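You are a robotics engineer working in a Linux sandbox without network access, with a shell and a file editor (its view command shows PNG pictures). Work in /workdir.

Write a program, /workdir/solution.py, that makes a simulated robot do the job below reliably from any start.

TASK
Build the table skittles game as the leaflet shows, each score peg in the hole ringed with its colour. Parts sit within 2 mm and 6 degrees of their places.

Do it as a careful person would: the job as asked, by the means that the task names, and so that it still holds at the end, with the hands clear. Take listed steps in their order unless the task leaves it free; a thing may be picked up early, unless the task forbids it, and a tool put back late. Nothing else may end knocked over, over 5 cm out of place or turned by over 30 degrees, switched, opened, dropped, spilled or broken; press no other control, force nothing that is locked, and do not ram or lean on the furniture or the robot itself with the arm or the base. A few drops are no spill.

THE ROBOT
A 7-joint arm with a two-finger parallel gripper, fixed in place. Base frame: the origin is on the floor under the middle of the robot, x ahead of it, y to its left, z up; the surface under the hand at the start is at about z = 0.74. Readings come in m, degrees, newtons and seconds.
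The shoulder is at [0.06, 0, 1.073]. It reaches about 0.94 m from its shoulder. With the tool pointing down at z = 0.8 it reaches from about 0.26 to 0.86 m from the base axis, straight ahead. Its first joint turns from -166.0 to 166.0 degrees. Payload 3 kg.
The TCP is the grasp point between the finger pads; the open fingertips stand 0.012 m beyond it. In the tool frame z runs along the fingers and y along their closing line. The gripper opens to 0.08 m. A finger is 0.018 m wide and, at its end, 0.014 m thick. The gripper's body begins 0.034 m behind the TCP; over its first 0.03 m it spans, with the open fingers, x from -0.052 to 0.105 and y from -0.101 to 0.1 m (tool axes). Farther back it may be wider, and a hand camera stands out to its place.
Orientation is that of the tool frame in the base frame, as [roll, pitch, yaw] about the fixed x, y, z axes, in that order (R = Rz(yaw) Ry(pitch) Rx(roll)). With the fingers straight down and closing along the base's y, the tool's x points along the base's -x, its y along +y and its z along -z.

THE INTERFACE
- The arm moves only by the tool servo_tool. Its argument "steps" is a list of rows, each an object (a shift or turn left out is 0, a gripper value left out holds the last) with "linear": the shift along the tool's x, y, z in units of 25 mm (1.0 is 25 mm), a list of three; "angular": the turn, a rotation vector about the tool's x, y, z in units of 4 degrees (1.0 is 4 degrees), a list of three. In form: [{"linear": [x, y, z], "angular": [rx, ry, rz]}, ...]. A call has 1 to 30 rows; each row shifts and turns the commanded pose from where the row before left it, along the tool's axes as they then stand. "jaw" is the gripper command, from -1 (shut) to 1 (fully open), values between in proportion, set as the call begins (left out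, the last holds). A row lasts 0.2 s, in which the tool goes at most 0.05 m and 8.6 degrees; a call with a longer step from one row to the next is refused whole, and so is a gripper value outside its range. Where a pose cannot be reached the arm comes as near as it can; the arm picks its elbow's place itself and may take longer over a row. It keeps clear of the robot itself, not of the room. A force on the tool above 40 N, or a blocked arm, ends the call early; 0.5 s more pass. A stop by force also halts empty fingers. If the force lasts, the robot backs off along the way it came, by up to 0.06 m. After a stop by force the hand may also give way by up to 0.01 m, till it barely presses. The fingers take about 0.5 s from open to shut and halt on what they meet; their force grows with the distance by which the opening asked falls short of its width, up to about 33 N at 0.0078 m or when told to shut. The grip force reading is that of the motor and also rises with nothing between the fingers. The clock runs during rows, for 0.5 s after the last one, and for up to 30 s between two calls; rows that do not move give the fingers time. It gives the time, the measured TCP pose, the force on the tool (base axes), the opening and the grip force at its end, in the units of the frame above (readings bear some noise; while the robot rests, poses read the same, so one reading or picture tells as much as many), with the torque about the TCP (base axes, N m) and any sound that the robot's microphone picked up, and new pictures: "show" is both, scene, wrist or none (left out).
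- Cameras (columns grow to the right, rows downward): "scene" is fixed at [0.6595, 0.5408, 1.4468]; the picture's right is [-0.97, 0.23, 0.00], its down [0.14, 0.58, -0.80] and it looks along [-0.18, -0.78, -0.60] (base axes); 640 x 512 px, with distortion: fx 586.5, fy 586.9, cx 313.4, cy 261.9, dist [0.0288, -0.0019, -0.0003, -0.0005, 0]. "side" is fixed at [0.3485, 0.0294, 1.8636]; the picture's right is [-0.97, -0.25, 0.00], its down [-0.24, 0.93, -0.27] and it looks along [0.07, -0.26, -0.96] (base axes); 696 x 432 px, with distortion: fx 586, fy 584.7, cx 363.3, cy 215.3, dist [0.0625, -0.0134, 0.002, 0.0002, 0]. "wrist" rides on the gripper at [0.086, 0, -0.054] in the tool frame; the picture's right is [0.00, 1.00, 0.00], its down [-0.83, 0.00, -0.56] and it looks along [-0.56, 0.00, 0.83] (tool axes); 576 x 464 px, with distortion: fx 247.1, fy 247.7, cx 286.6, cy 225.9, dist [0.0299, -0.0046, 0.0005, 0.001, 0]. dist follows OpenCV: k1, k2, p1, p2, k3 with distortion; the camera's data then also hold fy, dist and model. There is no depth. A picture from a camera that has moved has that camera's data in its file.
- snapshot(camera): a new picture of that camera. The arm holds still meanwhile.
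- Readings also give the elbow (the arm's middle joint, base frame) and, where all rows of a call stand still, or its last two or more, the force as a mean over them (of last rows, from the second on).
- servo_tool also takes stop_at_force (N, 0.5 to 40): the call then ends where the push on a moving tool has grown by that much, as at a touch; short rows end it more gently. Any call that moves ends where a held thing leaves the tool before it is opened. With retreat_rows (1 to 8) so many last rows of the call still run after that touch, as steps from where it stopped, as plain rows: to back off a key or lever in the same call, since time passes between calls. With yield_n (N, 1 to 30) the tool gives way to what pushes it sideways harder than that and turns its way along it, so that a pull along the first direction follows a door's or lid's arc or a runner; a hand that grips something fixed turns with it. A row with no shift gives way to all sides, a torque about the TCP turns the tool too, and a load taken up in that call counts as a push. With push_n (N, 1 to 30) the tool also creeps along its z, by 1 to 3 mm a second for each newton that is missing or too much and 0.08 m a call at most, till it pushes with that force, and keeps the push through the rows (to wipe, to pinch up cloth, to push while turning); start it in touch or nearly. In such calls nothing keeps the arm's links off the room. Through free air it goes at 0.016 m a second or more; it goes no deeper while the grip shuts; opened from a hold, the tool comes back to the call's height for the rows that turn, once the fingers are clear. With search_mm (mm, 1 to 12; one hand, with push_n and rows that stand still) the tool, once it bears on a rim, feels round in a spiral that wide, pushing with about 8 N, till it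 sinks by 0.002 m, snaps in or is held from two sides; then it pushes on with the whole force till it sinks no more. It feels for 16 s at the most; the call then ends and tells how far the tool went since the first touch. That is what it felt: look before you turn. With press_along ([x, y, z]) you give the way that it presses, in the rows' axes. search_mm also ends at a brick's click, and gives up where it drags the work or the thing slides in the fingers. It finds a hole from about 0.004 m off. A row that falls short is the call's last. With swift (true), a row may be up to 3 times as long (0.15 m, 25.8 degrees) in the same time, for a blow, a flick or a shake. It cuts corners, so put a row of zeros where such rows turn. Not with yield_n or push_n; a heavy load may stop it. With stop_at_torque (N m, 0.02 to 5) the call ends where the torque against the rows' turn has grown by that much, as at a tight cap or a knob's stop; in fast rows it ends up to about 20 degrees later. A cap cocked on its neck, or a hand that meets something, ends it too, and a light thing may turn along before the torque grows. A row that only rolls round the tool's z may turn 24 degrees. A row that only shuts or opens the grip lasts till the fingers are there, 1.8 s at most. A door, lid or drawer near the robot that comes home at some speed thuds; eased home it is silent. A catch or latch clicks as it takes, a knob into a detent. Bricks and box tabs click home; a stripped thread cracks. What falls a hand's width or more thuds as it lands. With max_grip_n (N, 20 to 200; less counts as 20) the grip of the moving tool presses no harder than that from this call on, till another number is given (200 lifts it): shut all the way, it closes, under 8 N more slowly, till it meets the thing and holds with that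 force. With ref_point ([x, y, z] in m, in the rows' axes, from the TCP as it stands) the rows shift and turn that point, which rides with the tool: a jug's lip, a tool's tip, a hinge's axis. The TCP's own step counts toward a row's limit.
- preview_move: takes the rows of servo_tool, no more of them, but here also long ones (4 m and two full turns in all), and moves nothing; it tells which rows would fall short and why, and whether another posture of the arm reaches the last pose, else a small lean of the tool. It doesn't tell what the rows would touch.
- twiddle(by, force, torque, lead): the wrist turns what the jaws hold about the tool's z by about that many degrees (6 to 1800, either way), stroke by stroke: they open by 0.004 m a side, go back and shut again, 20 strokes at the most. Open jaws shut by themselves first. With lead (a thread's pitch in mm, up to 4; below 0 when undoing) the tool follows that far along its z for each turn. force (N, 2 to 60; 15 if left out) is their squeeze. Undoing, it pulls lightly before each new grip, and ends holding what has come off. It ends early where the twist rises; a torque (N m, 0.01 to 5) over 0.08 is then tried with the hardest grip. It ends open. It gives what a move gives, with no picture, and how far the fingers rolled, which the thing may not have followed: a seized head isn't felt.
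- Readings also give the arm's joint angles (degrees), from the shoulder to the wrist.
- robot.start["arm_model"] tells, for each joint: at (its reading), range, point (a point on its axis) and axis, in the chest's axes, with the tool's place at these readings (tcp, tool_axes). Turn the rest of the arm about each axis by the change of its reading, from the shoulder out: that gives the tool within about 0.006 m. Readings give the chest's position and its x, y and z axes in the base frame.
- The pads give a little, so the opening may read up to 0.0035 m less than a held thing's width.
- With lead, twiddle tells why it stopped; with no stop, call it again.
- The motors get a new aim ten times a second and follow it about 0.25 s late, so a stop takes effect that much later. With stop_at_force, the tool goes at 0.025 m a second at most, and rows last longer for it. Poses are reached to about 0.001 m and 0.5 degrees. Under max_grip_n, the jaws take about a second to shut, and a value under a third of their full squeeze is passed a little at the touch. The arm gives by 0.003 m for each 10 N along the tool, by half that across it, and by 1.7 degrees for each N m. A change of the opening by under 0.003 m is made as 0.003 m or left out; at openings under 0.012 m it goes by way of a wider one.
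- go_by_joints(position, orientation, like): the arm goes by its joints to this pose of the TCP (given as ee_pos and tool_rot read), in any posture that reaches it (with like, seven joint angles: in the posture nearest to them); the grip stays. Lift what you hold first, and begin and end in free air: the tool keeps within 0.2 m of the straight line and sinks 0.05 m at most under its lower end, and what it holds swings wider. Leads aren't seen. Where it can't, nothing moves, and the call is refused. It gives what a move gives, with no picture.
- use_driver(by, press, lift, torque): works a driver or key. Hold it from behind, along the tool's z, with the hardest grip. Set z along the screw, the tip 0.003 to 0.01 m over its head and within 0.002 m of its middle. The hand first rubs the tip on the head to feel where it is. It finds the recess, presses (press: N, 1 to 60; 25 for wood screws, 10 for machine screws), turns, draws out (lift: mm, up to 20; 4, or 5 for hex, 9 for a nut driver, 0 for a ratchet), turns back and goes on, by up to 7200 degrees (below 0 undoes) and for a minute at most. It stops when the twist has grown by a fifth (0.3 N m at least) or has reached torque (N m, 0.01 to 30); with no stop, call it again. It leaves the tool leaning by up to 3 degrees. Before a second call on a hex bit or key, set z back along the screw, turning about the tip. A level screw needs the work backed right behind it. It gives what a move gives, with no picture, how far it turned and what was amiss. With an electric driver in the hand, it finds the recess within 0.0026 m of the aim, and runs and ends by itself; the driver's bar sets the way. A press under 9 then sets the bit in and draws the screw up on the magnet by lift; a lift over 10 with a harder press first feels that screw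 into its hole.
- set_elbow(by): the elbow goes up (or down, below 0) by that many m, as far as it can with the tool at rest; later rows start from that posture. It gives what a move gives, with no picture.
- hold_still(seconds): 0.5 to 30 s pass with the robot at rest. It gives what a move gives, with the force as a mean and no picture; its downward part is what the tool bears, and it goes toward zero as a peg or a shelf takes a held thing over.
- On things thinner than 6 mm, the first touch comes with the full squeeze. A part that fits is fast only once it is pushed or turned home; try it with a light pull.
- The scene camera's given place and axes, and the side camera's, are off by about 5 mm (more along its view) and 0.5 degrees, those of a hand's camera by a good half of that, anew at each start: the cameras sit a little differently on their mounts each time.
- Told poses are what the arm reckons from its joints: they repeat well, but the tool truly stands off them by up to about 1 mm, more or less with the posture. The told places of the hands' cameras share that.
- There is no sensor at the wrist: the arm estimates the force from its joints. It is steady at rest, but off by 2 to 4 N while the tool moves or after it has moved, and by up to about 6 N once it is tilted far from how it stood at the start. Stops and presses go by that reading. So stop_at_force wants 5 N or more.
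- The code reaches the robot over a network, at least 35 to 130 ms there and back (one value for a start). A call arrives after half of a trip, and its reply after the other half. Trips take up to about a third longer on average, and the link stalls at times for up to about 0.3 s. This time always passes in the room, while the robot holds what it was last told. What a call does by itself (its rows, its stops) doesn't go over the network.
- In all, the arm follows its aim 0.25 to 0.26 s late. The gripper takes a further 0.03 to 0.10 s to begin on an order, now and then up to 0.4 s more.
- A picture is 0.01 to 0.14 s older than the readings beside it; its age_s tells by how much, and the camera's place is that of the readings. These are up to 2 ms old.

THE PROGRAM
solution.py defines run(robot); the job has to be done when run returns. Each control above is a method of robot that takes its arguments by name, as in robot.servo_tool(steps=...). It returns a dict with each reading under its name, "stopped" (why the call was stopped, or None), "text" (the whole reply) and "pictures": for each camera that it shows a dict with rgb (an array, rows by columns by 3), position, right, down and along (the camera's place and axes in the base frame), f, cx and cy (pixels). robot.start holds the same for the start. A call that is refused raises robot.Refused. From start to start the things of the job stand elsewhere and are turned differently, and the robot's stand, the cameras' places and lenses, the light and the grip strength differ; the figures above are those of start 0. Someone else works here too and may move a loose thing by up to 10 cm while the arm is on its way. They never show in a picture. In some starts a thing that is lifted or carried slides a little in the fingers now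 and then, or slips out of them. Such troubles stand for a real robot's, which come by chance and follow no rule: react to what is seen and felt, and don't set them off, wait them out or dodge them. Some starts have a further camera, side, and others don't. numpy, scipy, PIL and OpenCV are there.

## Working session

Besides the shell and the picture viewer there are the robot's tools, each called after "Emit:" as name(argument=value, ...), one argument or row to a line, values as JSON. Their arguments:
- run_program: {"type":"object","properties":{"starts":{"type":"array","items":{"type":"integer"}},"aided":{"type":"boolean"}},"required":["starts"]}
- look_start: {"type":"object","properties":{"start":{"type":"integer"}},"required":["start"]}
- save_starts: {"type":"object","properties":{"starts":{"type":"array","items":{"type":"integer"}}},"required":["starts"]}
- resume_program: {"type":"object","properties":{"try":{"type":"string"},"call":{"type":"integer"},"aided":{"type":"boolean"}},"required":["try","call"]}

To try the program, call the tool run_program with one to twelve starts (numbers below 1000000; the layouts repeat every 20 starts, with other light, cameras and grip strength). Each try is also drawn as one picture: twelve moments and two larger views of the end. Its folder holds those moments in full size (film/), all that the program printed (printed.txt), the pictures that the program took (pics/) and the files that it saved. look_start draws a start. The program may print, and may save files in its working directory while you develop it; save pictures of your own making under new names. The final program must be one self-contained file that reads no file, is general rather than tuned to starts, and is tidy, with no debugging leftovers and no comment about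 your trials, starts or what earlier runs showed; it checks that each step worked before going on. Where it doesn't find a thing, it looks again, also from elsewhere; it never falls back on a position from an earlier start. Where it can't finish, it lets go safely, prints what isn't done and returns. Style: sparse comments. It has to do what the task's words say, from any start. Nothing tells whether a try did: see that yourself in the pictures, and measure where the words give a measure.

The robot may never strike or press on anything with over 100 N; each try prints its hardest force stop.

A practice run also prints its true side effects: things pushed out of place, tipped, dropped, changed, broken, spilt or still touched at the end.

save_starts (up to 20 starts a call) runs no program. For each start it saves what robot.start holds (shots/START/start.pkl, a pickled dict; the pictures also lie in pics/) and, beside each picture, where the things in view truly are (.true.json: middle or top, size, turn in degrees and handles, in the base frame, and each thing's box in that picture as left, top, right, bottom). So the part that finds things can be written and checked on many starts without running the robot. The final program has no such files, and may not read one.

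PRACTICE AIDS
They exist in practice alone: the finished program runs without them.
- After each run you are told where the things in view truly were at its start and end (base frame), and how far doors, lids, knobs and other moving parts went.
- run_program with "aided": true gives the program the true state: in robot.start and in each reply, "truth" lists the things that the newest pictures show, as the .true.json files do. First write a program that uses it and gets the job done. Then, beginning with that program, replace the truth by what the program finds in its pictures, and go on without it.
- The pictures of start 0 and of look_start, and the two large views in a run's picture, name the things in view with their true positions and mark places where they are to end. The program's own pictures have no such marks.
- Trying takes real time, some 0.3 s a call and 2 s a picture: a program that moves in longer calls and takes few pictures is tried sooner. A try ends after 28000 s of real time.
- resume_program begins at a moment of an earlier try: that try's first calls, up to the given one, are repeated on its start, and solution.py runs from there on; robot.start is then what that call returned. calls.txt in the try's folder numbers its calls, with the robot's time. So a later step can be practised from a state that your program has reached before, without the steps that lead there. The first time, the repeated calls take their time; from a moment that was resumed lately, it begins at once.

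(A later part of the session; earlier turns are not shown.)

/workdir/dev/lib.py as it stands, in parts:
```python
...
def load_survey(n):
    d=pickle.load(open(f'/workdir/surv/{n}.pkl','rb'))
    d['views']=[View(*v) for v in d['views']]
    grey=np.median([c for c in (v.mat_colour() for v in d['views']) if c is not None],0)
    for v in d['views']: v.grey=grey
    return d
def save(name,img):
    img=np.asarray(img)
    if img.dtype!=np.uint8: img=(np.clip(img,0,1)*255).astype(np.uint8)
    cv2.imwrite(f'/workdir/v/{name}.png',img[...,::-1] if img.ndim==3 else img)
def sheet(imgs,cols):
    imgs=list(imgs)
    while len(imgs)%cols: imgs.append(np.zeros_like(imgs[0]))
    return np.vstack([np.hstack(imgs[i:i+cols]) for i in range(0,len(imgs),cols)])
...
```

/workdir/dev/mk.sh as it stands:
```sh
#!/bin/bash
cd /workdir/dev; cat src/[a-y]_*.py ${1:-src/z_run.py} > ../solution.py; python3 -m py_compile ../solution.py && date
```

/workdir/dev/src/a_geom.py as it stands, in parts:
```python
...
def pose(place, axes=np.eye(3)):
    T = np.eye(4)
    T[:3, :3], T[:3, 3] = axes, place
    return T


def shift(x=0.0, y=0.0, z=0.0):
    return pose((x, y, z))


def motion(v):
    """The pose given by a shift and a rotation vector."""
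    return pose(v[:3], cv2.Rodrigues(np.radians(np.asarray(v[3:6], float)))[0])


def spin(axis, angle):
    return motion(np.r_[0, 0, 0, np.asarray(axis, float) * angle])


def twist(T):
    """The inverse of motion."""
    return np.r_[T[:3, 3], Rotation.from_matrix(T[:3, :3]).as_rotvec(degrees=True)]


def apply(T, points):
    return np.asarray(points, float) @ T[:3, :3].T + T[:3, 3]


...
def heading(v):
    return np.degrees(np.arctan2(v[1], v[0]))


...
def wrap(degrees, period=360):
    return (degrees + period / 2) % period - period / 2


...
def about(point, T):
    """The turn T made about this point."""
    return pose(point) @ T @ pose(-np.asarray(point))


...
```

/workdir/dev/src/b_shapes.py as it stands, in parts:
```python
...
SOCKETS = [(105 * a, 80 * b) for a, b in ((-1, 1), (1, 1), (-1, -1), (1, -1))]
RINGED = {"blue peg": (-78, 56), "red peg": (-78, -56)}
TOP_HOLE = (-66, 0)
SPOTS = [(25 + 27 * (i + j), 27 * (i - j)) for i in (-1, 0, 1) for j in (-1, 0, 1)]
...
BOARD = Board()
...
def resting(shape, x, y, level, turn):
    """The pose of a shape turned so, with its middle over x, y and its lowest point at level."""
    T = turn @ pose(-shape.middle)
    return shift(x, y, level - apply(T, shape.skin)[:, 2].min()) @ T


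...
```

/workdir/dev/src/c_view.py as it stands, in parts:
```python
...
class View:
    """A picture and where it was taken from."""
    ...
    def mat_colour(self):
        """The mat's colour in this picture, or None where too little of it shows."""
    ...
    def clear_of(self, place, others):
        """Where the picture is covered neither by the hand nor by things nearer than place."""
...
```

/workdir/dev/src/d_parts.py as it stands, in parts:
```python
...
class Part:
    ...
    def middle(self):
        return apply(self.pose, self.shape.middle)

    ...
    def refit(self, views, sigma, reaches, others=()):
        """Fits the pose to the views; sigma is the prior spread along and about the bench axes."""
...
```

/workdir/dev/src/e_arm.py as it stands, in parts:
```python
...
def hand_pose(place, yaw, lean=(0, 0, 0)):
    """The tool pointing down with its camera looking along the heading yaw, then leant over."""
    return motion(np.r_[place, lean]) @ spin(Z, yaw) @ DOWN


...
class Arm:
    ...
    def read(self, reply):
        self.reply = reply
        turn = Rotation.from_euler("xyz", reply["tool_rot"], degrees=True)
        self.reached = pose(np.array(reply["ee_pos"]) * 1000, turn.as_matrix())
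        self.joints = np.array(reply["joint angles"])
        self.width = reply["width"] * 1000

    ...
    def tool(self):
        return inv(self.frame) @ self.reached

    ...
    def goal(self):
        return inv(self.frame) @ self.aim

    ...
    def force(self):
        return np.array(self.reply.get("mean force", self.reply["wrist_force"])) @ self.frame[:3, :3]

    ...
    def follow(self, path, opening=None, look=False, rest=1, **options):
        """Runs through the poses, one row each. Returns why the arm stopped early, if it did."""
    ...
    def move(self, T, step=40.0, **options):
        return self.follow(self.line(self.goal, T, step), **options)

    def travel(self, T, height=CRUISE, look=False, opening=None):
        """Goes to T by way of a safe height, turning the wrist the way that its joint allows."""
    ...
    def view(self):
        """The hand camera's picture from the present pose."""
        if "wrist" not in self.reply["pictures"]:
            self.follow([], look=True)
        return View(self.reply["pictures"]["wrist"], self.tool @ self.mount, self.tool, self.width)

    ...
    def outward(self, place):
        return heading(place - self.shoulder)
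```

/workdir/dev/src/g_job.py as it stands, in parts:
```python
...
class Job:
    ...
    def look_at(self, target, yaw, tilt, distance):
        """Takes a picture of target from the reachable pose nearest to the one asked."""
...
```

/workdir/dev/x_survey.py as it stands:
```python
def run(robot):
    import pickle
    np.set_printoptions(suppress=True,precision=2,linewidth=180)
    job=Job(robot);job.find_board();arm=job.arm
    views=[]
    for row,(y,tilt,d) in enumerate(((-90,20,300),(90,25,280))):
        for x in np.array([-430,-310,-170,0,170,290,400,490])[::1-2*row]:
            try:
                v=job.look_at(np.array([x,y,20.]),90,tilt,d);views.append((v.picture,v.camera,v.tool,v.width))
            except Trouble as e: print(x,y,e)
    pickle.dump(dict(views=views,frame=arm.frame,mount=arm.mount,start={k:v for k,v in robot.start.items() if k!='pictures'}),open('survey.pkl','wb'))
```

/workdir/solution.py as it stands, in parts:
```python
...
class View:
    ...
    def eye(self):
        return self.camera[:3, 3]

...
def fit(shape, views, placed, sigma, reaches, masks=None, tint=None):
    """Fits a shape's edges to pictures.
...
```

```bash
cd /workdir/dev/src; cat e_arm.py g_job.py x_survey.py; cat ../t_det.py
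```

```text
# ---------------------------------------------------------------- the arm

DOWN = np.diag([-1.0, 1, -1, 1])
CRUISE = 165.0


def hand_pose(place, yaw, lean=(0, 0, 0)):
    """The tool pointing down with its camera looking along the heading yaw, then leant over."""
    return motion(np.r_[place, lean]) @ spin(Z, yaw) @ DOWN


def lean_and_yaw(T):
    lean = swing(-Z, T[:3, 2])
    return twist(lean)[3:], heading(-(inv(lean) @ T)[:3, 0])


class Chain:
    """The arm's kinematics in the base frame, for many postures at once."""

    def __init__(self, start):
        model = start["arm_model"]
        chest = pose(np.array(start["chest position"]) * 1000, np.array(start["chest axes"]).T)
        self.zero, self.limits = np.array(model["at"]), np.array(model["range"], float)
        self.points = apply(chest, np.array(model["point"]) * 1000)
        self.axes = unit(np.array(model["axis"]) @ chest[:3, :3].T)
        self.tool = chest @ pose(np.array(model["tcp"]) * 1000, np.array(model["tool_axes"]).T)
        self.cross = np.array([np.cross(np.eye(3), a) for a in self.axes])
        self.shoulder = self.points[0]

    def forward(self, q):
        """Tool axes, tool place, and each joint's axis and point."""
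        R, p = np.tile(np.eye(3), (len(q), 1, 1)), np.zeros((len(q), 3))
        axes, points = [], []
        for t, a, o, K in zip(np.radians(q - self.zero).T, self.axes, self.points, self.cross):
            axes.append(R @ a)
            points.append(R @ o + p)
            t = t[:, None, None]
            R = R @ (np.eye(3) + np.sin(t) * K + (1 - np.cos(t)) * (K @ K))
            p = points[-1] - R @ o
        return R @ self.tool[:3, :3], R @ self.tool[:3, 3] + p, np.stack(axes, 1), np.stack(points, 1)

    def natural(self, T):
        turn = heading(T[:3, 3] - 200 * T[:3, 2] - self.shoulder)
        middle = self.limits[6].mean()
        return np.array([turn, 25, 0, 110, 0, 45, middle + wrap(turn - lean_and_yaw(T)[1] - middle)])

    def solve(self, poses, seeds=None):
        """Postures for these poses, and whether they reach them."""
        poses = np.array(poses)
        q = np.array([self.natural(T) for T in poses] if seeds is None else seeds, float)
        low, high = self.limits[:, 0] + 5, self.limits[:, 1] - 5
        low[3] = 29
        for i in range(40):
            q = np.clip(q, low, high)
            R, p, axes, points = self.forward(q)
            error = np.c_[(poses[:, :3, 3] - p) / 400,
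                          Rotation.from_matrix(poses[:, :3, :3] @ R.transpose(0, 2, 1)).as_rotvec()]
            J = np.concatenate([np.cross(axes, p[:, None] - points) / 400, axes], 2)
            solver = J @ inv(J.transpose(0, 2, 1) @ J + np.eye(6) * 3e-4)
            ease = (ramp(-q, -low - 25, -low) - ramp(q, high - 25, high)) * 8
            ease[:, 2] -= q[:, 2] * 0.15
            ease = np.radians(ease) * (i < 30)
            dq = ease + (solver @ (error - (ease[:, None] @ J)[:, 0])[..., None])[..., 0]
            dq = np.degrees(dq)
            q = q + dq / np.maximum(abs(dq).max(1, keepdims=True) / 20, 1)
        return q, (norm(error[:, :3], axis=1) < 1 / 400) & (norm(error[:, 3:], axis=1) < 0.006)


class Arm:
    """Moves the tool to poses in the bench frame and takes pictures."""

    def __init__(self, robot):
        self.robot, self.chain = robot, Chain(robot.start)
        self.frame = np.eye(4)
        self.read(robot.start)
        self.aim = self.reached
        self.mount = inv(self.reached) @ told_camera(robot.start["pictures"]["wrist"])
        self.opening = 80.0

    def read(self, reply):
        self.reply = reply
        turn = Rotation.from_euler("xyz", reply["tool_rot"], degrees=True)
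        self.reached = pose(np.array(reply["ee_pos"]) * 1000, turn.as_matrix())
        self.joints = np.array(reply["joint angles"])
        self.width = reply["width"] * 1000

    @property
    def tool(self):
        return inv(self.frame) @ self.reached

    @property
    def goal(self):
        return inv(self.frame) @ self.aim

    @property
    def force(self):
        return np.array(self.reply.get("mean force", self.reply["wrist_force"])) @ self.frame[:3, :3]

    @property
    def shoulder(self):
        return apply(inv(self.frame), self.chain.shoulder)

    def solve(self, poses, seeds=None):
        return self.chain.solve([self.frame @ T for T in poses], seeds)

    def follow(self, path, opening=None, look=False, rest=1, **options):
        """Runs through the poses, one row each. Returns why the arm stopped early, if it did."""
        path = [self.frame @ T for T in path]
        path += [path[-1] if path else self.aim] * rest
        if opening is not None:
            self.opening = opening
            options["jaw"] = float(np.clip(opening / 40 - 1, -1, 1))
        while path:
            rows = []
            for T in path[:30]:
                step = twist(inv(self.aim) @ T)
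                rows.append({"linear": (step[:3] / 25).tolist(), "angular": (step[3:] / 4).tolist()})
                self.aim = T
            path = path[30:]
            self.read(self.robot.servo_tool(
                steps=rows, show="wrist" if look and not path else "none", **options))
            if self.reply["stopped"]:
                self.aim = self.reached
                return self.reply["stopped"]
        return None

    def line(self, A, B, step=40.0, yaw_turn=None):
        """Poses from A to B, at most step apart."""
        (lean_a, yaw_a), (lean_b, yaw_b) = lean_and_yaw(A), lean_and_yaw(B)
        turn = wrap(yaw_b - yaw_a) if yaw_turn is None else yaw_turn
        count = int(max(norm(B[:3, 3] - A[:3, 3]) / step, (abs(turn) + norm(lean_b - lean_a)) / 8)) + 1
        return [hand_pose(A[:3, 3] + (B[:3, 3] - A[:3, 3]) * s, yaw_a + turn * s,
                          lean_a + (lean_b - lean_a) * s) for s in np.arange(1, count + 1) / count]

    def move(self, T, step=40.0, **options):
        return self.follow(self.line(self.goal, T, step), **options)

    def travel(self, T, height=CRUISE, look=False, opening=None):
        """Goes to T by way of a safe height, turning the wrist the way that its joint allows."""
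        A, B = self.goal, T.copy()
        A[2, 3], B[2, 3] = max(A[2, 3], height), max(B[2, 3], height)
        q, now = self.solve([B])[0][0], self.joints
        likely = (q[0] + q[2] - q[6]) - (now[0] + now[2] - now[6])
        turn = likely + wrap(lean_and_yaw(B)[1] - lean_and_yaw(A)[1] - likely)
        path = self.line(self.goal, A) + self.line(A, B, yaw_turn=turn) + self.line(B, T)
        stopped = self.follow(path, opening, look, rest=2)
        if stopped or not self.near(T):
            print("TRAVEL", stopped, twist(inv(T) @ self.tool), self.joints, q)
            self.aim = self.reached
            raise Trouble("the arm did not get where it was sent")

    def near(self, T):
        miss = twist(inv(T) @ self.tool)
        return norm(miss[:3]) < 4 and norm(miss[3:]) < 2.5

    def view(self):
        """The hand camera's picture from the present pose."""
        if "wrist" not in self.reply["pictures"]:
            self.follow([], look=True)
        return View(self.reply["pictures"]["wrist"], self.tool @ self.mount, self.tool, self.width)

    def sight(self, target, yaw, tilt, distance):
        """The tool pose from which the camera looks at target along this heading and tilt."""
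        along = bearing(yaw) * np.sin(np.radians(tilt)) - Z * np.cos(np.radians(tilt))
        down = np.cross(along, bearing(yaw + 90))
        return frame_of(target - along * distance, along, down) @ inv(self.mount)

    def outward(self, place):
        return heading(place - self.shoulder)


# ---------------------------------------------------------------- the job

class Job:
    def __init__(self, robot):
        self.robot, self.arm = robot, Arm(robot)

    def look_at(self, target, yaw, tilt, distance):
        """Takes a picture of target from the reachable pose nearest to the one asked."""
        arm = self.arm
        off = wrap(arm.outward(target) - yaw)
        ways = sorted(itertools.product((0, 0.3, 0.6, 1), (0, 10, 20, 30, -10)),
                      key=lambda w: abs(w[0] * off) * 0.3 + abs(w[1]))
        poses = [arm.sight(target, yaw + a * off, tilt + b, distance) for a, b in ways]
        for T, reached in zip(poses, arm.solve(poses)[1]):
            if reached and norm(T[:2, 3] - arm.shoulder[:2]) > 300:
                arm.travel(T, look=True)
                return arm.view()
        raise Trouble("no pose to look from")

    def find_board(self):
        arm = self.arm
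        found = [spot_board(View(p, told_camera(p)), np.array([300, 0]), 750, 767, 4)
                 for name, p in self.robot.start["pictures"].items() if name != "wrist"]
        arm.frame, score = max(found, key=lambda f: f[1])
        view = self.look_at(BOARD.middle, 90, 20, 260)
        T, score = spot_board(view, np.zeros(2), 60, BOARD_TOP, 1.5)
        arm.frame = arm.frame @ T
        views = [self.look_at(BOARD.middle, 90 + a, b, c) for a, b, c in
                 ((0, 12, 210), (-75, 25, 190), (-30, 45, 190), (20, 28, 160), (75, 40, 200), (125, 22, 210))]
        self.cal = views
        x, met, count = fit(BOARD, views, lambda x, v: inv(v.camera @ motion(x[6:])) @ motion(x[:6]),
                            [5, 5, 5, 0.1, 0.1, 2, 3, 3, 3, 0.5, 0.5, 0.5], (8, 5, 3, 1.5, 1.5))
        print(x.round(2), met.round(2), count)
        arm.frame, arm.mount = arm.frame @ motion(x[:6]), arm.mount @ motion(x[6:])

exec(open('/workdir/dev/lib.py').read())
for n in map(int,sys.argv[1:]):
    d=recal(load_survey(n));detect.log=[];t=time.time()
    L=spot_leaflet(d['views'])
    parts=detect(d['views'],{k:v.count for k,v in KINDS.items()},(-520,-225),(560,240),[],L)
    pickle.dump(dict(parts=[(p.name,p.pose) for p in parts],leaflet=L,frame=d['frame'],mount=d['mount'],start=d['start']),open(f'/workdir/surv/w{n}.pkl','wb'))
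    tr=truth(n,d['frame']);es=[];s=''
    for name in KINDS:
        mine=[p for p in parts if p.name==name];rest=[p.quality for p in detect.log if p.name==name and not any(map(p.overlaps,parts))]
        s+=' %s %.2f/%.2f'%(name[:5],min([p.quality for p in mine]+[9]),max(rest+[0]))
        if name=='top' and mine: s+=' t%d'%mine[0].tilt
    for t_ in tr:
        p=min(parts,key=lambda p:norm(p.middle-t_['c']));es.append(norm((p.middle-t_['c'])[:2]))
        if es[-1]>1.5 or p.name!=t_['kind'] or abs(p.tilt-t_['tilt'])>2: s+='\n     BAD %s %s %s tilt %.1f/%d'%(t_['kind'],t_['c'],p.middle-t_['c'],p.tilt,t_['tilt'])
    print(n,len(parts),'%.0fs'%(time.time()-t),'leaf %.2f'%spot_leaflet.score,None if L is None else (int(L[0,3]),int(L[1,3]),int(heading(L[:3,0]))),'e %.1f'%max(es),'sure',np.array([p.sure for p in parts if p.name=='post']),s,flush=True)cat: x_survey.py: No such file or directory
```

```bash
cd /workdir; cat dev/x_survey.py; ls runs; ls start0/pics; ls v | head -80
```

```text
def run(robot):
    import pickle
    np.set_printoptions(suppress=True,precision=2,linewidth=180)
    job=Job(robot);job.find_board();arm=job.arm
    views=[]
    for row,(y,tilt,d) in enumerate(((-90,20,300),(90,25,280))):
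        for x in np.array([-430,-310,-170,0,170,290,400,490])[::1-2*row]:
            try:
                v=job.look_at(np.array([x,y,20.]),90,tilt,d);views.append((v.picture,v.camera,v.tool,v.width))
            except Trouble as e: print(x,y,e)
    pickle.dump(dict(views=views,frame=arm.frame,mount=arm.mount,start={k:v for k,v in robot.start.items() if k!='pictures'}),open('survey.pkl','wb'))
002_start11
003_start0
004_start0
005_start0
006_start0
007_start0
007_start9
008_start1
008_start10
008_start2
008_start3
008_start4
008_start5
008_start6
008_start7
008_start8
009_start11
009_start12
009_start13
009_start14
009_start15
009_start16
009_start17
009_start18
009_start19
000_scene.json
000_scene.png
000_side.json
000_side.png
000_wrist.json
000_wrist.png
a.png
b.png
o1
o2
s.png
scene0.png
scene1.png
scene2.png
scene3.png
side0.png
side1.png
side2.png
side3.png
wrist0.png
wrist1.png
wrist2.png
wrist3.png
```

View /workdir/start0/pics/000_scene.png

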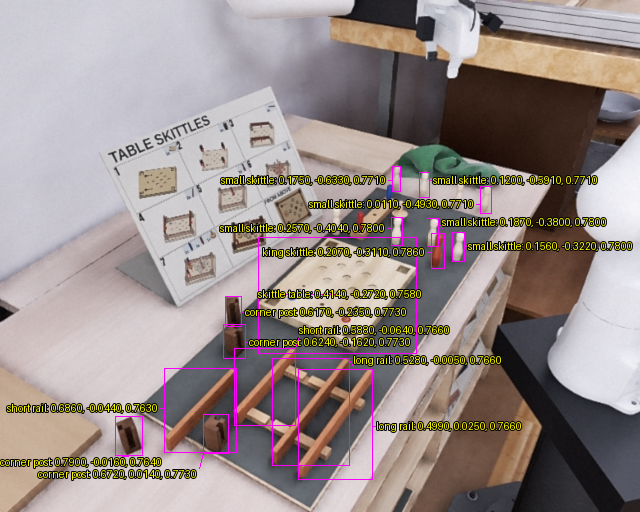

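```bash
cd /workdir; cat > dev/t_look.py <<'E'
exec(open('/workdir/dev/lib.py').read())
d=load_survey(int(sys.argv[1]))
vs=d['views']
save('a',sheet([vs[int(k)].rgb[::-1,::-1] for k in sys.argv[2:]],2))
E
python3 dev/t_look.py 0 1 3 5 12; ls pics runs/003_start0 runs/003_start0/pics runs/004_start0/pics runs/005_start0/pics| head -80
```

```text
pics:

runs/003_start0:
calls.txt
film
film.png
log.pkl
pics
printed.txt
solution.py

runs/003_start0/pics:
000_scene.json
000_scene.png
000_side.json
000_side.png
000_wrist.json
000_wrist.png
003_wrist.json
003_wrist.png
006_wrist.json
006_wrist.png
008_wrist.json
008_wrist.png
010_wrist.json
010_wrist.png
013_wrist.json
013_wrist.png
015_wrist.json
015_wrist.png
017_wrist.json
017_wrist.png
020_wrist.json
020_wrist.png
022_wrist.json
022_wrist.png
024_wrist.json
024_wrist.png
028_wrist.json
028_wrist.png
030_wrist.json
030_wrist.png
032_wrist.json
032_wrist.png
035_wrist.json
035_wrist.png
037_wrist.json
037_wrist.png
039_wrist.json
039_wrist.png
042_wrist.json
042_wrist.png
044_wrist.json
044_wrist.png
046_wrist.json
046_wrist.png
049_wrist.json
049_wrist.png

runs/004_start0/pics:
000_scene.json
000_scene.png
000_side.json
000_side.png
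000_wrist.json
000_wrist.png
003_wrist.json
003_wrist.png
006_wrist.json
006_wrist.png
008_wrist.json
008_wrist.png
010_wrist.json
010_wrist.png
013_wrist.json
013_wrist.png
015_wrist.json
015_wrist.png
018_wrist.json
018_wrist.png
```

View /workdir/v/a.png

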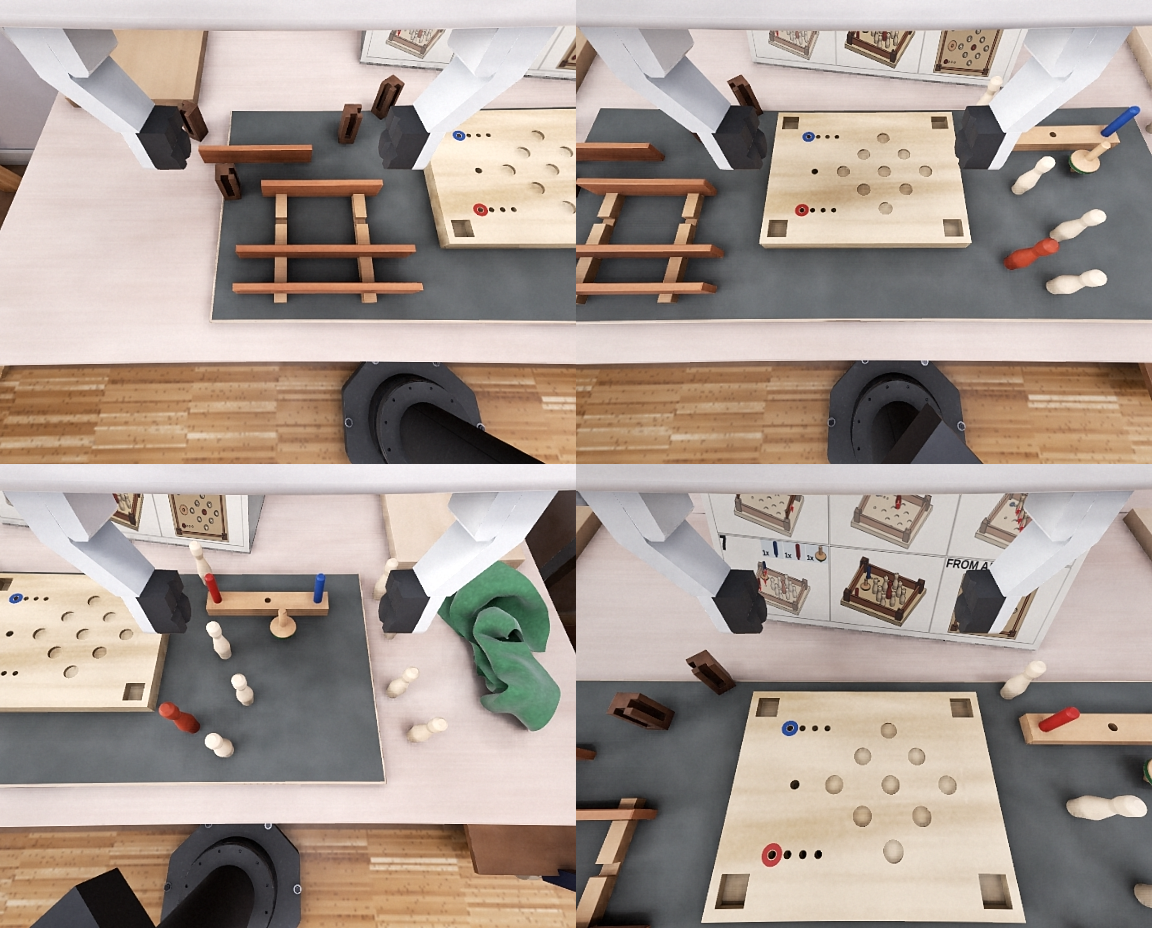

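```bash
cd /workdir; cat > dev/x_common.py <<'E'
def setup(robot,n):
    import pickle
    np.set_printoptions(suppress=True,precision=2,linewidth=180)
    job=Job(robot);arm=job.arm
    w=pickle.load(open(f'/workdir/surv/w{n}.pkl','rb'))
    arm.frame,arm.mount=w['frame'],w['mount']
    return job,arm,[Part(*p) for p in w['parts']]
LOG=[]
def snap(arm,tag):
    import pickle
    v=arm.view();LOG.append((tag,v.picture,v.camera,v.tool,v.width));pickle.dump(LOG,open('log.pkl','wb'))
def st(arm):
    return '%s F%s w%.1f g%.0f %s'%(arm.tool[:3,3],arm.force.round(1),arm.width,arm.reply['grasp_force'],arm.reply['stopped'] or '')
E
cat > dev/x_p1.py <<'E'
exec(open('/workdir/dev/x_common.py').read())
def run(robot):
    job,arm,parts=setup(robot,0)
    for p in parts: print(p.name,p.middle,round(p.tilt),round(heading(p.pose[:3,0]),1))
    post=min([p for p in parts if p.name=='post'],key=lambda p:norm(p.middle[:2]-[-190,95]))
    yaw=heading(post.pose[:3,0]); goal=shift(105,-80,17)@spin(Z,90)
    k=min(range(4),key=lambda k:abs(wrap(yaw+90*k-90)))
    G=hand_pose(apply(post.pose,[0,0,36]),yaw+90*k)
    arm.travel(shift(z=50)@G,opening=44,look=True);snap(arm,'above')
    arm.move(G,10,rest=2,look=True);snap(arm,'at');print('at',st(arm),twist(inv(G)@arm.tool))
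    arm.follow([],opening=0,rest=3,look=True);snap(arm,'shut');print('shut',st(arm),twist(inv(G)@arm.tool)); print(arm.reply['text'])
    arm.move(shift(z=70)@G,20,look=True);snap(arm,'lift');print('lift',st(arm))
    P=goal@inv(post.pose)@G
    arm.travel(shift(z=16)@P,look=True);snap(arm,'hover');print('hover',st(arm),twist(inv(shift(z=16)@P)@arm.tool))
    for dx,dy in [(0,0),(1,0),(-1,0),(0,1),(0,-1),(2,0),(-2,0),(0,2),(0,-2)]:
        Q=shift(dx,dy)@P
        arm.move(shift(z=22)@Q,10);arm.move(shift(z=13)@Q,10,rest=2)
        e=arm.tool[:3,3]-P[:3,3]
        arm.move(shift(z=-3)@Q,2,stop_at_force=7,rest=0)
        print(dx,dy,'pre',e,'end',arm.tool[:3,3]-P[:3,3],st(arm))
        arm.move(shift(z=14)@Q,5)
    print(arm.reply['text'])
    Q=shift(2,1)@P
    arm.move(shift(z=22)@Q,10);arm.move(shift(z=12)@Q,10,rest=2)
    arm.follow([],rest=3,push_n=12,search_mm=4,look=True);snap(arm,'search');print(arm.reply['text']);print(arm.tool[:3,3]-P[:3,3],st(arm))
    arm.aim=arm.reached
    arm.follow([],opening=36,rest=2,look=True);snap(arm,'open');print(arm.tool[:3,3]-P[:3,3],st(arm))
    arm.move(shift(z=70)@arm.goal,20,look=True);snap(arm,'off')
E
dev/mk.sh x_p1.py
```

```text
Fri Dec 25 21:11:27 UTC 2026
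```

Emit:
run_program(
  starts=[0],
)

```text
start 0: the program ran to its end; ended at 71 s after 46 calls; force stops 0; side effects: none; picture: runs/010_start0/film.png
truly, at the start (base frame, m): skittle table middle [0.414, -0.272, 0.758], turned -135.0 degrees; corner post middle [0.79, -0.016, 0.764], turned 18.0 degrees; corner post middle [0.672, 0.014, 0.773], turned 140.0 degrees; corner post middle [0.624, -0.162, 0.773], turned 133.0 degrees; corner post middle [0.617, -0.235, 0.773], turned 82.0 degrees; long rail middle [0.499, 0.025, 0.766], turned -135.0 degrees; short rail middle [0.686, -0.044, 0.763], turned 46.0 degrees; long rail middle [0.528, -0.005, 0.766], turned -135.0 degrees; short rail middle [0.588, -0.064, 0.766], turned -135.0 degrees; small skittle middle [0.156, -0.322, 0.78], turned -163.0 degrees; small skittle middle [0.257, -0.404, 0.78], turned 66.0 degrees; small skittle middle [0.12, -0.591, 0.771], turned 107.0 degrees; small skittle middle [0.011, -0.493, 0.771], turned 180.0 degrees; king skittle middle [0.207, -0.311, 0.786], turned 67.0 degrees; small skittle middle [0.175, -0.633, 0.771], turned -109.0 degrees; small skittle middle [0.187, -0.38, 0.78], turned 30.0 degrees
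truly, at the end (base frame, m): skittle table middle [0.413, -0.272, 0.758], turned -135.0 degrees; corner post middle [0.79, -0.016, 0.764], turned 18.0 degrees; corner post middle [0.672, 0.014, 0.773], turned 140.0 degrees; corner post middle [0.624, -0.162, 0.773], turned 133.0 degrees; corner post middle [0.282, -0.289, 0.781], turned -45.0 degrees; long rail middle [0.499, 0.025, 0.766], turned -135.0 degrees; short rail middle [0.686, -0.044, 0.763], turned 46.0 degrees; long rail middle [0.528, -0.005, 0.766], turned -135.0 degrees; short rail middle [0.588, -0.064, 0.766], turned -135.0 degrees; small skittle middle [0.156, -0.322, 0.78], turned -163.0 degrees; small skittle middle [0.257, -0.404, 0.78], turned 66.0 degrees; small skittle middle [0.12, -0.591, 0.771], turned 107.0 degrees; small skittle middle [0.011, -0.493, 0.771], turned 180.0 degrees; king skittle middle [0.207, -0.311, 0.786], turned 67.0 degrees; small skittle middle [0.175, -0.633, 0.771], turned -109.0 degrees; small skittle middle [0.187, -0.38, 0.78], turned 30.0 degrees
4.96 -80.66  61.66] F[-0.8 -0.7  0.9] w21.6 g32 stopped in row 4: the force on the tool changed by as much as was asked; the commanded pose now lies on the row's line, as far along as the tool got
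2 0 pre [ 1.51 -0.09 13.26] end [ 1.72 -0.44  9.76] [106.72 -80.44  62.76] F[0.1 0.1 1.1] w21.6 g33 stopped in row 4: the force on the tool changed by as much as was asked; the commanded pose now lies on the row's line, as far along as the tool got
-2 0 pre [-1.81  0.83 13.06] end [-1.74  0.33  9.56] [103.26 -79.67  62.56] F[ 0.1 -0.7  0.3] w21.6 g32 stopped in row 4: the force on the tool changed by as much as was asked; the commanded pose now lies on the row's line, as far along as the tool got
0 2 pre [ 0.1   1.61 12.66] end [-0.26  1.82  9.76] [104.74 -78.18  62.76] F[ 0.1 -1.   2. ] w21.6 g32 stopped in row 4: the force on the tool changed by as much as was asked; the commanded pose now lies on the row's line, as far along as the tool got
0 -2 pre [-0.05 -1.65 12.96] end [ 0.17 -1.43  9.56] [105.17 -81.43  62.56] F[-0.2 -0.9 -0.3] w21.6 g33 stopped in row 4: the force on the tool changed by as much as was asked; the commanded pose now lies on the row's line, as far along as the tool got
time: 60.5
ee_pos: [0.2809, -0.2882, 0.8067]
tool_rot: [-179.8, 0.0, 44.9]
wrist_force: [0.0, 0.5, -0.7]
torque: [0.04, -0.03, 0.01]
width: 0.0216
grasp_force: 33.2
joint angles: [-56.7, 7.5, 3.5, 161.7, -2.3, 11.0, 84.1]
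elbow: [0.132, -0.0999, 1.3758]
joints allow a turn about the tool's z of: [40.0, -340.0]
chest position: [0.0002, -0.0002, 1.0731]
chest axes: [[1.0, 0.0, 0.0], [0.0, 1.0, 0.0], [0.0, 0.0, 1.0]]
time: 68.0
ee_pos: [0.2827, -0.2886, 0.7927]
tool_rot: [179.8, 0.1, 45.1]
wrist_force: [0.2, 0.1, 2.9]
mean force: [-0.84, 0.07, 7.74]
torque: [-0.12, -0.15, -0.01]
width: 0.0216
grasp_force: 33.3
joint angles: [-54.8, 10.8, 1.7, 161.1, -3.2, 7.9, 85.0]
elbow: [0.143, -0.113, 1.3679]
joints allow a turn about the tool's z of: [90.0, -340.0]
the tool went since the first touch: [0.0005, 0.0032, -0.01]
chest position: [0.0002, -0.0002, 1.0731]
chest axes: [[1.0, 0.0, 0.0], [0.0, 1.0, 0.0], [0.0, 0.0, 1.0]]
stopped in row 3: it sank and bears again, or is held from two sides; the commanded pose is now the measured one
[-0.61 -0.94 -0.34] [104.39 -80.94  52.66] F[ 0.5 -0.6  7.7] w21.6 g33 stopped in row 3: it sank and bears again, or is held from two sides; the commanded pose is now the measured one
[-0.68 -1.01 -0.34] [104.32 -81.01  52.66] F[-0.1 -0.   1.5] w35.6 g0
```

```bash
cd /workdir; cut -c1-150 runs/010_start0/printed.txt | head -64; cat > dev/t_log.py <<'E'
exec(open('/workdir/dev/lib.py').read())
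L=pickle.load(open(glob.glob(f'/workdir/runs/{sys.argv[1]}*/log.pkl')[0],'rb'))
sel=[l for k,l in enumerate(L) if len(sys.argv)<3 or str(k) in sys.argv[2:] or l[0] in sys.argv[2:]]
ims=[]
for tag,p,c,t,w in sel:
    im=cv2.resize(np.ascontiguousarray(p['rgb'][::-1,::-1][40:290,160:420]),None,fx=1.5,fy=1.5,interpolation=cv2.INTER_CUBIC)
    cv2.putText(im,tag,(5,20),0,0.6,(0,255,0),2);ims.append(im)
save('a',sheet(ims,4))
E
python3 dev/t_log.py 010
```

```text
long rail [-270.04 -107.76   25.8 ] 2 -0.0
long rail [-270.03 -149.99   25.64] 1 0.0
short rail [-269.93  -23.78   25.63] 0 0.0
short rail [-354.05   30.81   23.  ] 0 0.4
post [-446.77   85.46   24.  ] 0 153.0
post [-226.97   70.96   33.  ] 0 -91.7
post [-384.87  -20.     33.  ] 0 -85.5
post [-169.85  117.96   33.  ] 0 -142.7
king [ 173.87 -119.     45.75] 0 63.7
skittle [168.91 105.74  40.  ] 0 -158.8
skittle [ 216.96 -147.05   40.  ] 0 159.8
skittle [203.9  -18.03  40.  ] 0 -167.9
skittle [236.82 -83.97  40.  ] 0 -111.0
skittle [432.82  18.09  31.  ] 0 159.9
skittle [424.73  86.44  31.  ] 0 26.6
skittle [ 441.51 -128.62   31.  ] 0 146.3
skittle [424.42 -71.06  31.  ] 0 -166.9
blue peg [330.02  60.19  38.56] 0 -30.8
red peg [189.98  59.86  38.95] 0 -29.2
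top [281.87  10.12  35.15] 0 -110.7
at [-169.75  118.27   44.72] F[-0.9  1.1  1.8] w44.0 g0  [-0.19 -0.27  0.28  0.12 -0.08  0.07]
shut [-169.75  118.27   44.62] F[-0.9  1.   2. ] w21.6 g33  [-0.19 -0.27  0.38  0.12 -0.08  0.07]
time: 8.3
ee_pos: [0.6174, -0.2355, 0.7848]
tool_rot: [-179.9, 0.1, 172.2]
wrist_force: [1.4, 0.0, 2.0]
mean force: [1.33, -0.07, 1.99]
torque: [-0.03, 0.12, 0.08]
width: 0.0216
grasp_force: 32.7
joint angles: [-39.8, 37.3, 16.4, 113.4, -19.0, 31.7, -2.5]
elbow: [0.27, -0.1451, 1.2769]
joints allow a turn about the tool's z of: [170.0, -230.0]
chest position: [0.0002, -0.0002, 1.0731]
chest axes: [[1.0, 0.0, 0.0], [0.0, 1.0, 0.0], [0.0, 0.0, 1.0]]
lift [-169.72  117.92  114.72] F[-0.6  0.9  0.5] w21.6 g33 
hover [105.38 -79.95  68.86] F[0.6 0.5 0.1] w21.6 g33  [-0.38  0.05  0.14  0.2  -0.03 -0.28]
0 0 pre [-0.05 -0.09 13.16] end [-0.04  0.76 -0.24] [104.96 -79.24  52.76] F[-0.4 -0.6  2.9] w21.6 g33 stopped in row 9: the force on the tool changed
1 0 pre [ 1.09 -0.66 13.16] end [ 0.95 -0.8   9.66] [105.95 -80.8   62.66] F[ 0.6 -0.6  1.5] w21.6 g33 stopped in row 3: the force on the tool changed
-1 0 pre [-0.05  0.05 12.96] end [-0.25  0.12 -0.24] [104.75 -79.88  52.76] F[-0.7 -1.6  3.3] w21.6 g33 stopped in row 9: the force on the tool change
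0 1 pre [-0.19  0.76 12.46] end [-0.11  0.69  9.66] [104.89 -79.31  62.66] F[0.3 0.8 1.4] w21.6 g33 stopped in row 4: the force on the tool changed by
0 -1 pre [ 0.03 -0.44 12.66] end [-0.04 -0.66  8.66] [104.96 -80.66  61.66] F[-0.8 -0.7  0.9] w21.6 g32 stopped in row 4: the force on the tool change
2 0 pre [ 1.51 -0.09 13.26] end [ 1.72 -0.44  9.76] [106.72 -80.44  62.76] F[0.1 0.1 1.1] w21.6 g33 stopped in row 4: the force on the tool changed by
-2 0 pre [-1.81  0.83 13.06] end [-1.74  0.33  9.56] [103.26 -79.67  62.56] F[ 0.1 -0.7  0.3] w21.6 g32 stopped in row 4: the force on the tool change
0 2 pre [ 0.1   1.61 12.66] end [-0.26  1.82  9.76] [104.74 -78.18  62.76] F[ 0.1 -1.   2. ] w21.6 g32 stopped in row 4: the force on the tool changed
0 -2 pre [-0.05 -1.65 12.96] end [ 0.17 -1.43  9.56] [105.17 -81.43  62.56] F[-0.2 -0.9 -0.3] w21.6 g33 stopped in row 4: the force on the tool change
time: 60.5
ee_pos: [0.2809, -0.2882, 0.8067]
tool_rot: [-179.8, 0.0, 44.9]
wrist_force: [0.0, 0.5, -0.7]
torque: [0.04, -0.03, 0.01]
width: 0.0216
grasp_force: 33.2
joint angles: [-56.7, 7.5, 3.5, 161.7, -2.3, 11.0, 84.1]
elbow: [0.132, -0.0999, 1.3758]
joints allow a turn about the tool's z of: [40.0, -340.0]
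chest position: [0.0002, -0.0002, 1.0731]
chest axes: [[1.0, 0.0, 0.0], [0.0, 1.0, 0.0], [0.0, 0.0, 1.0]]
time: 68.0
ee_pos: [0.2827, -0.2886, 0.7927]
tool_rot: [179.8, 0.1, 45.1]
wrist_force: [0.2, 0.1, 2.9]
mean force: [-0.84, 0.07, 7.74]
torque: [-0.12, -0.15, -0.01]
```

View /workdir/v/a.png

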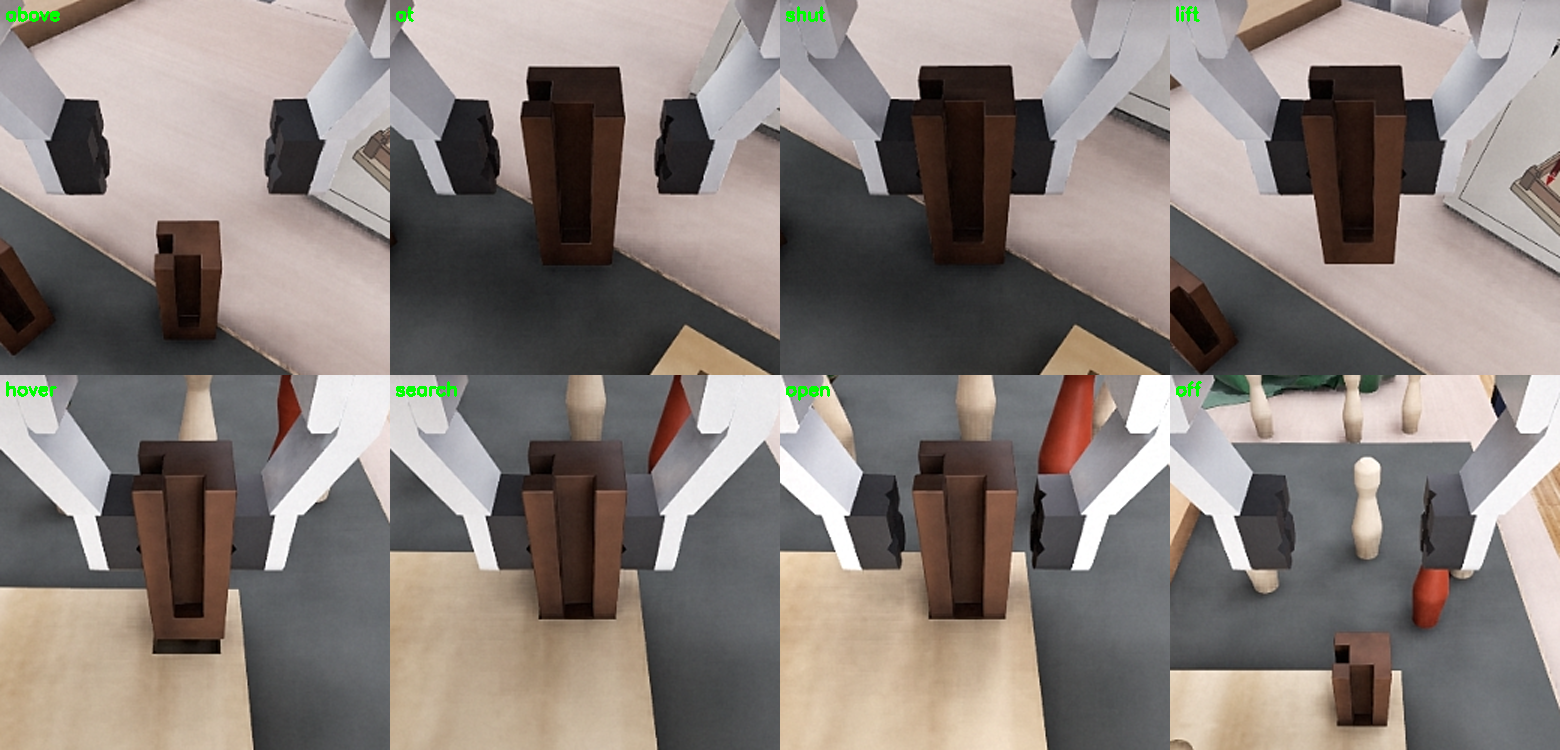

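```bash
cd /workdir; cat >> dev/x_common.py <<'E'
BRD=[np.eye(4)]
def refit_board(arm,parts):
    v=arm.view();B=BRD[0]
    mask=v.clear_of(v.eye+[0,0,-2000],[(p.shape,p.pose) for p in parts])
    x,met,count=fit(BOARD,[v],lambda x,v:v.inverse@B@motion([x[0],x[1],0,0,0,x[2]]),[1,1,.3],(3,2,1.5),[mask])
    BRD[0]=B@motion([x[0],x[1],0,0,0,x[2]]);print('   board',twist(BRD[0])[[0,1,5]],met,count)
def pick(arm,p,G,opening,tag,parts):
    arm.travel(shift(z=50)@G,opening=opening)
    arm.move(G,10,rest=2)
    arm.follow([],opening=0,rest=3);w=arm.width
    hold=inv(arm.tool)@p.pose; hold[1,3]-=apply(hold,p.shape.middle)[1]
    arm.move(shift(z=70)@G,20,look=True);snap(arm,tag+' lift')
    p.pose=arm.tool@hold;q=Part(p.name,p.pose);q.refit([arm.view()],(1,1,1,2,2,2),(4,3,2,1.5))
    print(tag,'w %.1f %.1f'%(w,arm.width),'inhand',twist(inv(arm.tool)@about(-p.middle*0,q.pose@inv(p.pose))@arm.tool),'q %.2f'%q.quality)
    return hold
def place(arm,p,hold,seat,depth,opening,tag,parts,search=True):
    P=BRD[0]@seat@inv(hold)
    arm.travel(shift(z=depth+25)@P,look=True);p.pose=arm.tool@hold
    refit_board(arm,parts);P=BRD[0]@seat@inv(hold)
    arm.move(shift(z=depth+3)@P,10,rest=2);e=twist(arm.tool@inv(P));e[:3]=arm.tool[:3,3]-P[:3,3]
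    arm.move(shift(z=-3)@P,2,stop_at_force=8,rest=0)
    print('   pre',e,'end',arm.tool[:3,3]-P[:3,3],arm.force.round(1),arm.reply['torque'])
    if arm.tool[2,3]-P[2,3]>1.5 and search:
        snap(arm,tag+' stuck')
        arm.follow([],rest=3,push_n=12,search_mm=2);arm.aim=arm.reached
        print('   search',arm.tool[:3,3]-P[:3,3],arm.force.round(1),arm.reply['stopped'][:70])
    snap(arm,tag+' in')
    arm.follow([],opening=opening,rest=2)
    p.pose=BRD[0]@seat
    arm.move(shift(z=70)@arm.goal,20,look=True);snap(arm,tag+' off')
E
cat > dev/x_p2.py <<'E'
exec(open('/workdir/dev/x_common.py').read())
def run(robot):
    job,arm,parts=setup(robot,0)
    def out(T,p): # hand yaw among quarter turns nearest outward
        return T
    posts=[p for p in parts if p.name=='post']
    for p,(s,turn) in zip(posts,zip(SOCKETS,(-90,180,0,90))):
        yaw=heading(p.pose[:3,0]);o=arm.outward(p.middle)
        k=min(range(4),key=lambda k:abs(wrap(yaw+90*k-o)))
        hold=pick(arm,p,hand_pose(apply(p.pose,[0,0,36]),yaw+90*k),38,'post',parts)
        place(arm,p,hold,shift(*s,17)@spin(Z,turn),10,32,'post',parts)
    for p,seat in zip([p for p in parts if 'rail' in p.name],[shift(0,80,27),shift(0,-80,27),shift(-105,0,27)@spin(Z,90),shift(105,0,27)@spin(Z,90)]):
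        p.pose=resting(p.shape,*p.middle[:2],9 if p.middle[1]>0 else 12,spin(Z,heading(p.pose[:3,0])))
        hold=pick(arm,p,hand_pose(apply(p.pose,[0,0,21]),heading(p.pose[:3,0])),22,'rail',parts)
        place(arm,p,hold,seat,38,18,'rail',parts)
    sk=[p for p in parts if p.name in('king','skittle')][:3]
    for p,s in zip(sk,[SPOTS[4],SPOTS[5],SPOTS[8]]):
        p.pose=shift(*p.pose[:3,3]);H=p.shape.height
        hold=pick(arm,p,hand_pose(apply(p.pose,[0,0,H-8]),90),28,p.name,parts)
        place(arm,p,hold,shift(*s,24),3,22,p.name,parts)
    for p in parts:
        if 'peg' in p.name:
            p.pose=shift(*p.pose[:2,3],13)
            hold=pick(arm,p,hand_pose(apply(p.pose,[0,0,46]),90),26,p.name,parts)
            place(arm,p,hold,shift(*RINGED[p.name],17),10,18,p.name,parts)
    p=parts[-1];p.pose=shift(*p.pose[:3,3])
    hold=pick(arm,p,hand_pose(apply(p.pose,[0,0,45]),180),26,p.name,parts)
    place(arm,p,hold,shift(*TOP_HOLE,15.5),12,18,p.name,parts)
    job.look_at(BOARD.middle,90,25,220);snap(arm,'end')
E
dev/mk.sh x_p2.py
```

```text
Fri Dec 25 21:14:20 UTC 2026
```

Emit:
run_program(
  starts=[0],
)

```text
start 0: the program crashed; ended at 11 s after 4 calls; force stops 0; side effects: game post0 is still touched; picture: runs/011_start0/film.png
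truly, at the start (base frame, m): skittle table middle [0.414, -0.272, 0.758], turned -135.0 degrees; corner post middle [0.79, -0.016, 0.764], turned 18.0 degrees; corner post middle [0.672, 0.014, 0.773], turned 140.0 degrees; corner post middle [0.624, -0.162, 0.773], turned 133.0 degrees; corner post middle [0.617, -0.235, 0.773], turned 82.0 degrees; long rail middle [0.499, 0.025, 0.766], turned -135.0 degrees; short rail middle [0.686, -0.044, 0.763], turned 46.0 degrees; long rail middle [0.528, -0.005, 0.766], turned -135.0 degrees; short rail middle [0.588, -0.064, 0.766], turned -135.0 degrees; small skittle middle [0.156, -0.322, 0.78], turned -163.0 degrees; small skittle middle [0.257, -0.404, 0.78], turned 66.0 degrees; small skittle middle [0.12, -0.591, 0.771], turned 107.0 degrees; small skittle middle [0.011, -0.493, 0.771], turned 180.0 degrees; king skittle middle [0.207, -0.311, 0.786], turned 67.0 degrees; small skittle middle [0.175, -0.633, 0.771], turned -109.0 degrees; small skittle middle [0.187, -0.38, 0.78], turned 30.0 degrees
truly, at the end (base frame, m): skittle table middle [0.414, -0.272, 0.758], turned -135.0 degrees; corner post middle [0.79, -0.018, 0.834], turned 18.0 degrees; corner post middle [0.672, 0.014, 0.773], turned 140.0 degrees; corner post middle [0.624, -0.162, 0.773], turned 133.0 degrees; corner post middle [0.617, -0.235, 0.773], turned 82.0 degrees; long rail middle [0.499, 0.025, 0.766], turned -135.0 degrees; short rail middle [0.686, -0.044, 0.763], turned 46.0 degrees; long rail middle [0.528, -0.005, 0.766], turned -135.0 degrees; short rail middle [0.588, -0.064, 0.766], turned -135.0 degrees; small skittle middle [0.156, -0.322, 0.78], turned -163.0 degrees; small skittle middle [0.257, -0.404, 0.78],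 turned 66.0 degrees; small skittle middle [0.12, -0.591, 0.771], turned 107.0 degrees; small skittle middle [0.011, -0.493, 0.771], turned 180.0 degrees; king skittle middle [0.207, -0.311, 0.786], turned 67.0 degrees; small skittle middle [0.175, -0.633, 0.771], turned -109.0 degrees; small skittle middle [0.187, -0.38, 0.78], turned 30.0 degrees
Traceback (most recent call last):
  File "solution.py", line 1027, in run
    hold=pick(arm,p,hand_pose(apply(p.pose,[0,0,36]),yaw+90*k),38,'post',parts)
  File "<string>", line 26, in pick
  File "solution.py", line 645, in refit
    x, met, count = fit(self.shape, views, lambda x, v: v.inverse @ moved(x),
                    ~~~^^^^^^^^^^^^^^^^^^^^^^^^^^^^^^^^^^^^^^^^^^^^^^^^^^^^^^
  File "solution.py", line 508, in fit
    like = view.at(view.likeness(tint), line) / 255
                   ~~~~~~~~~~~~~^^^^^^
  File "solution.py", line 429, in likeness
    grey = grey * np.clip(mat[1] / grey[1], 0.7, 1.4)
                                   ~~~~^^^
TypeError: 'NoneType' object is not subscriptable
```

```bash
cd /workdir; python3 - <<'E'
import re
p='dev/src/e_arm.py';s=open(p).read()
s=s.replace("        self.opening = 80.0\n","        self.opening, self.grey = 80.0, None\n")
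s=s.replace("""        return View(self.reply["pictures"]["wrist"], self.tool @ self.mount, self.tool, self.width)""","""        picture = self.reply["pictures"]["wrist"]
        return View(picture, self.tool @ self.mount, self.tool, self.width, self.grey)""")
open(p,'w').write(s)
p='dev/x_common.py';s=open(p).read()
s=s.replace("    return job,arm,[","    d=pickle.load(open(f'/workdir/surv/{n}.pkl','rb'));arm.grey=np.median([c for c in (View(*v).mat_colour() for v in d['views']) if c is not None],0)\n    return job,arm,[")
open(p,'w').write(s)
E
dev/mk.sh x_p2.py
```

```text
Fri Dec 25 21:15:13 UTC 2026
```

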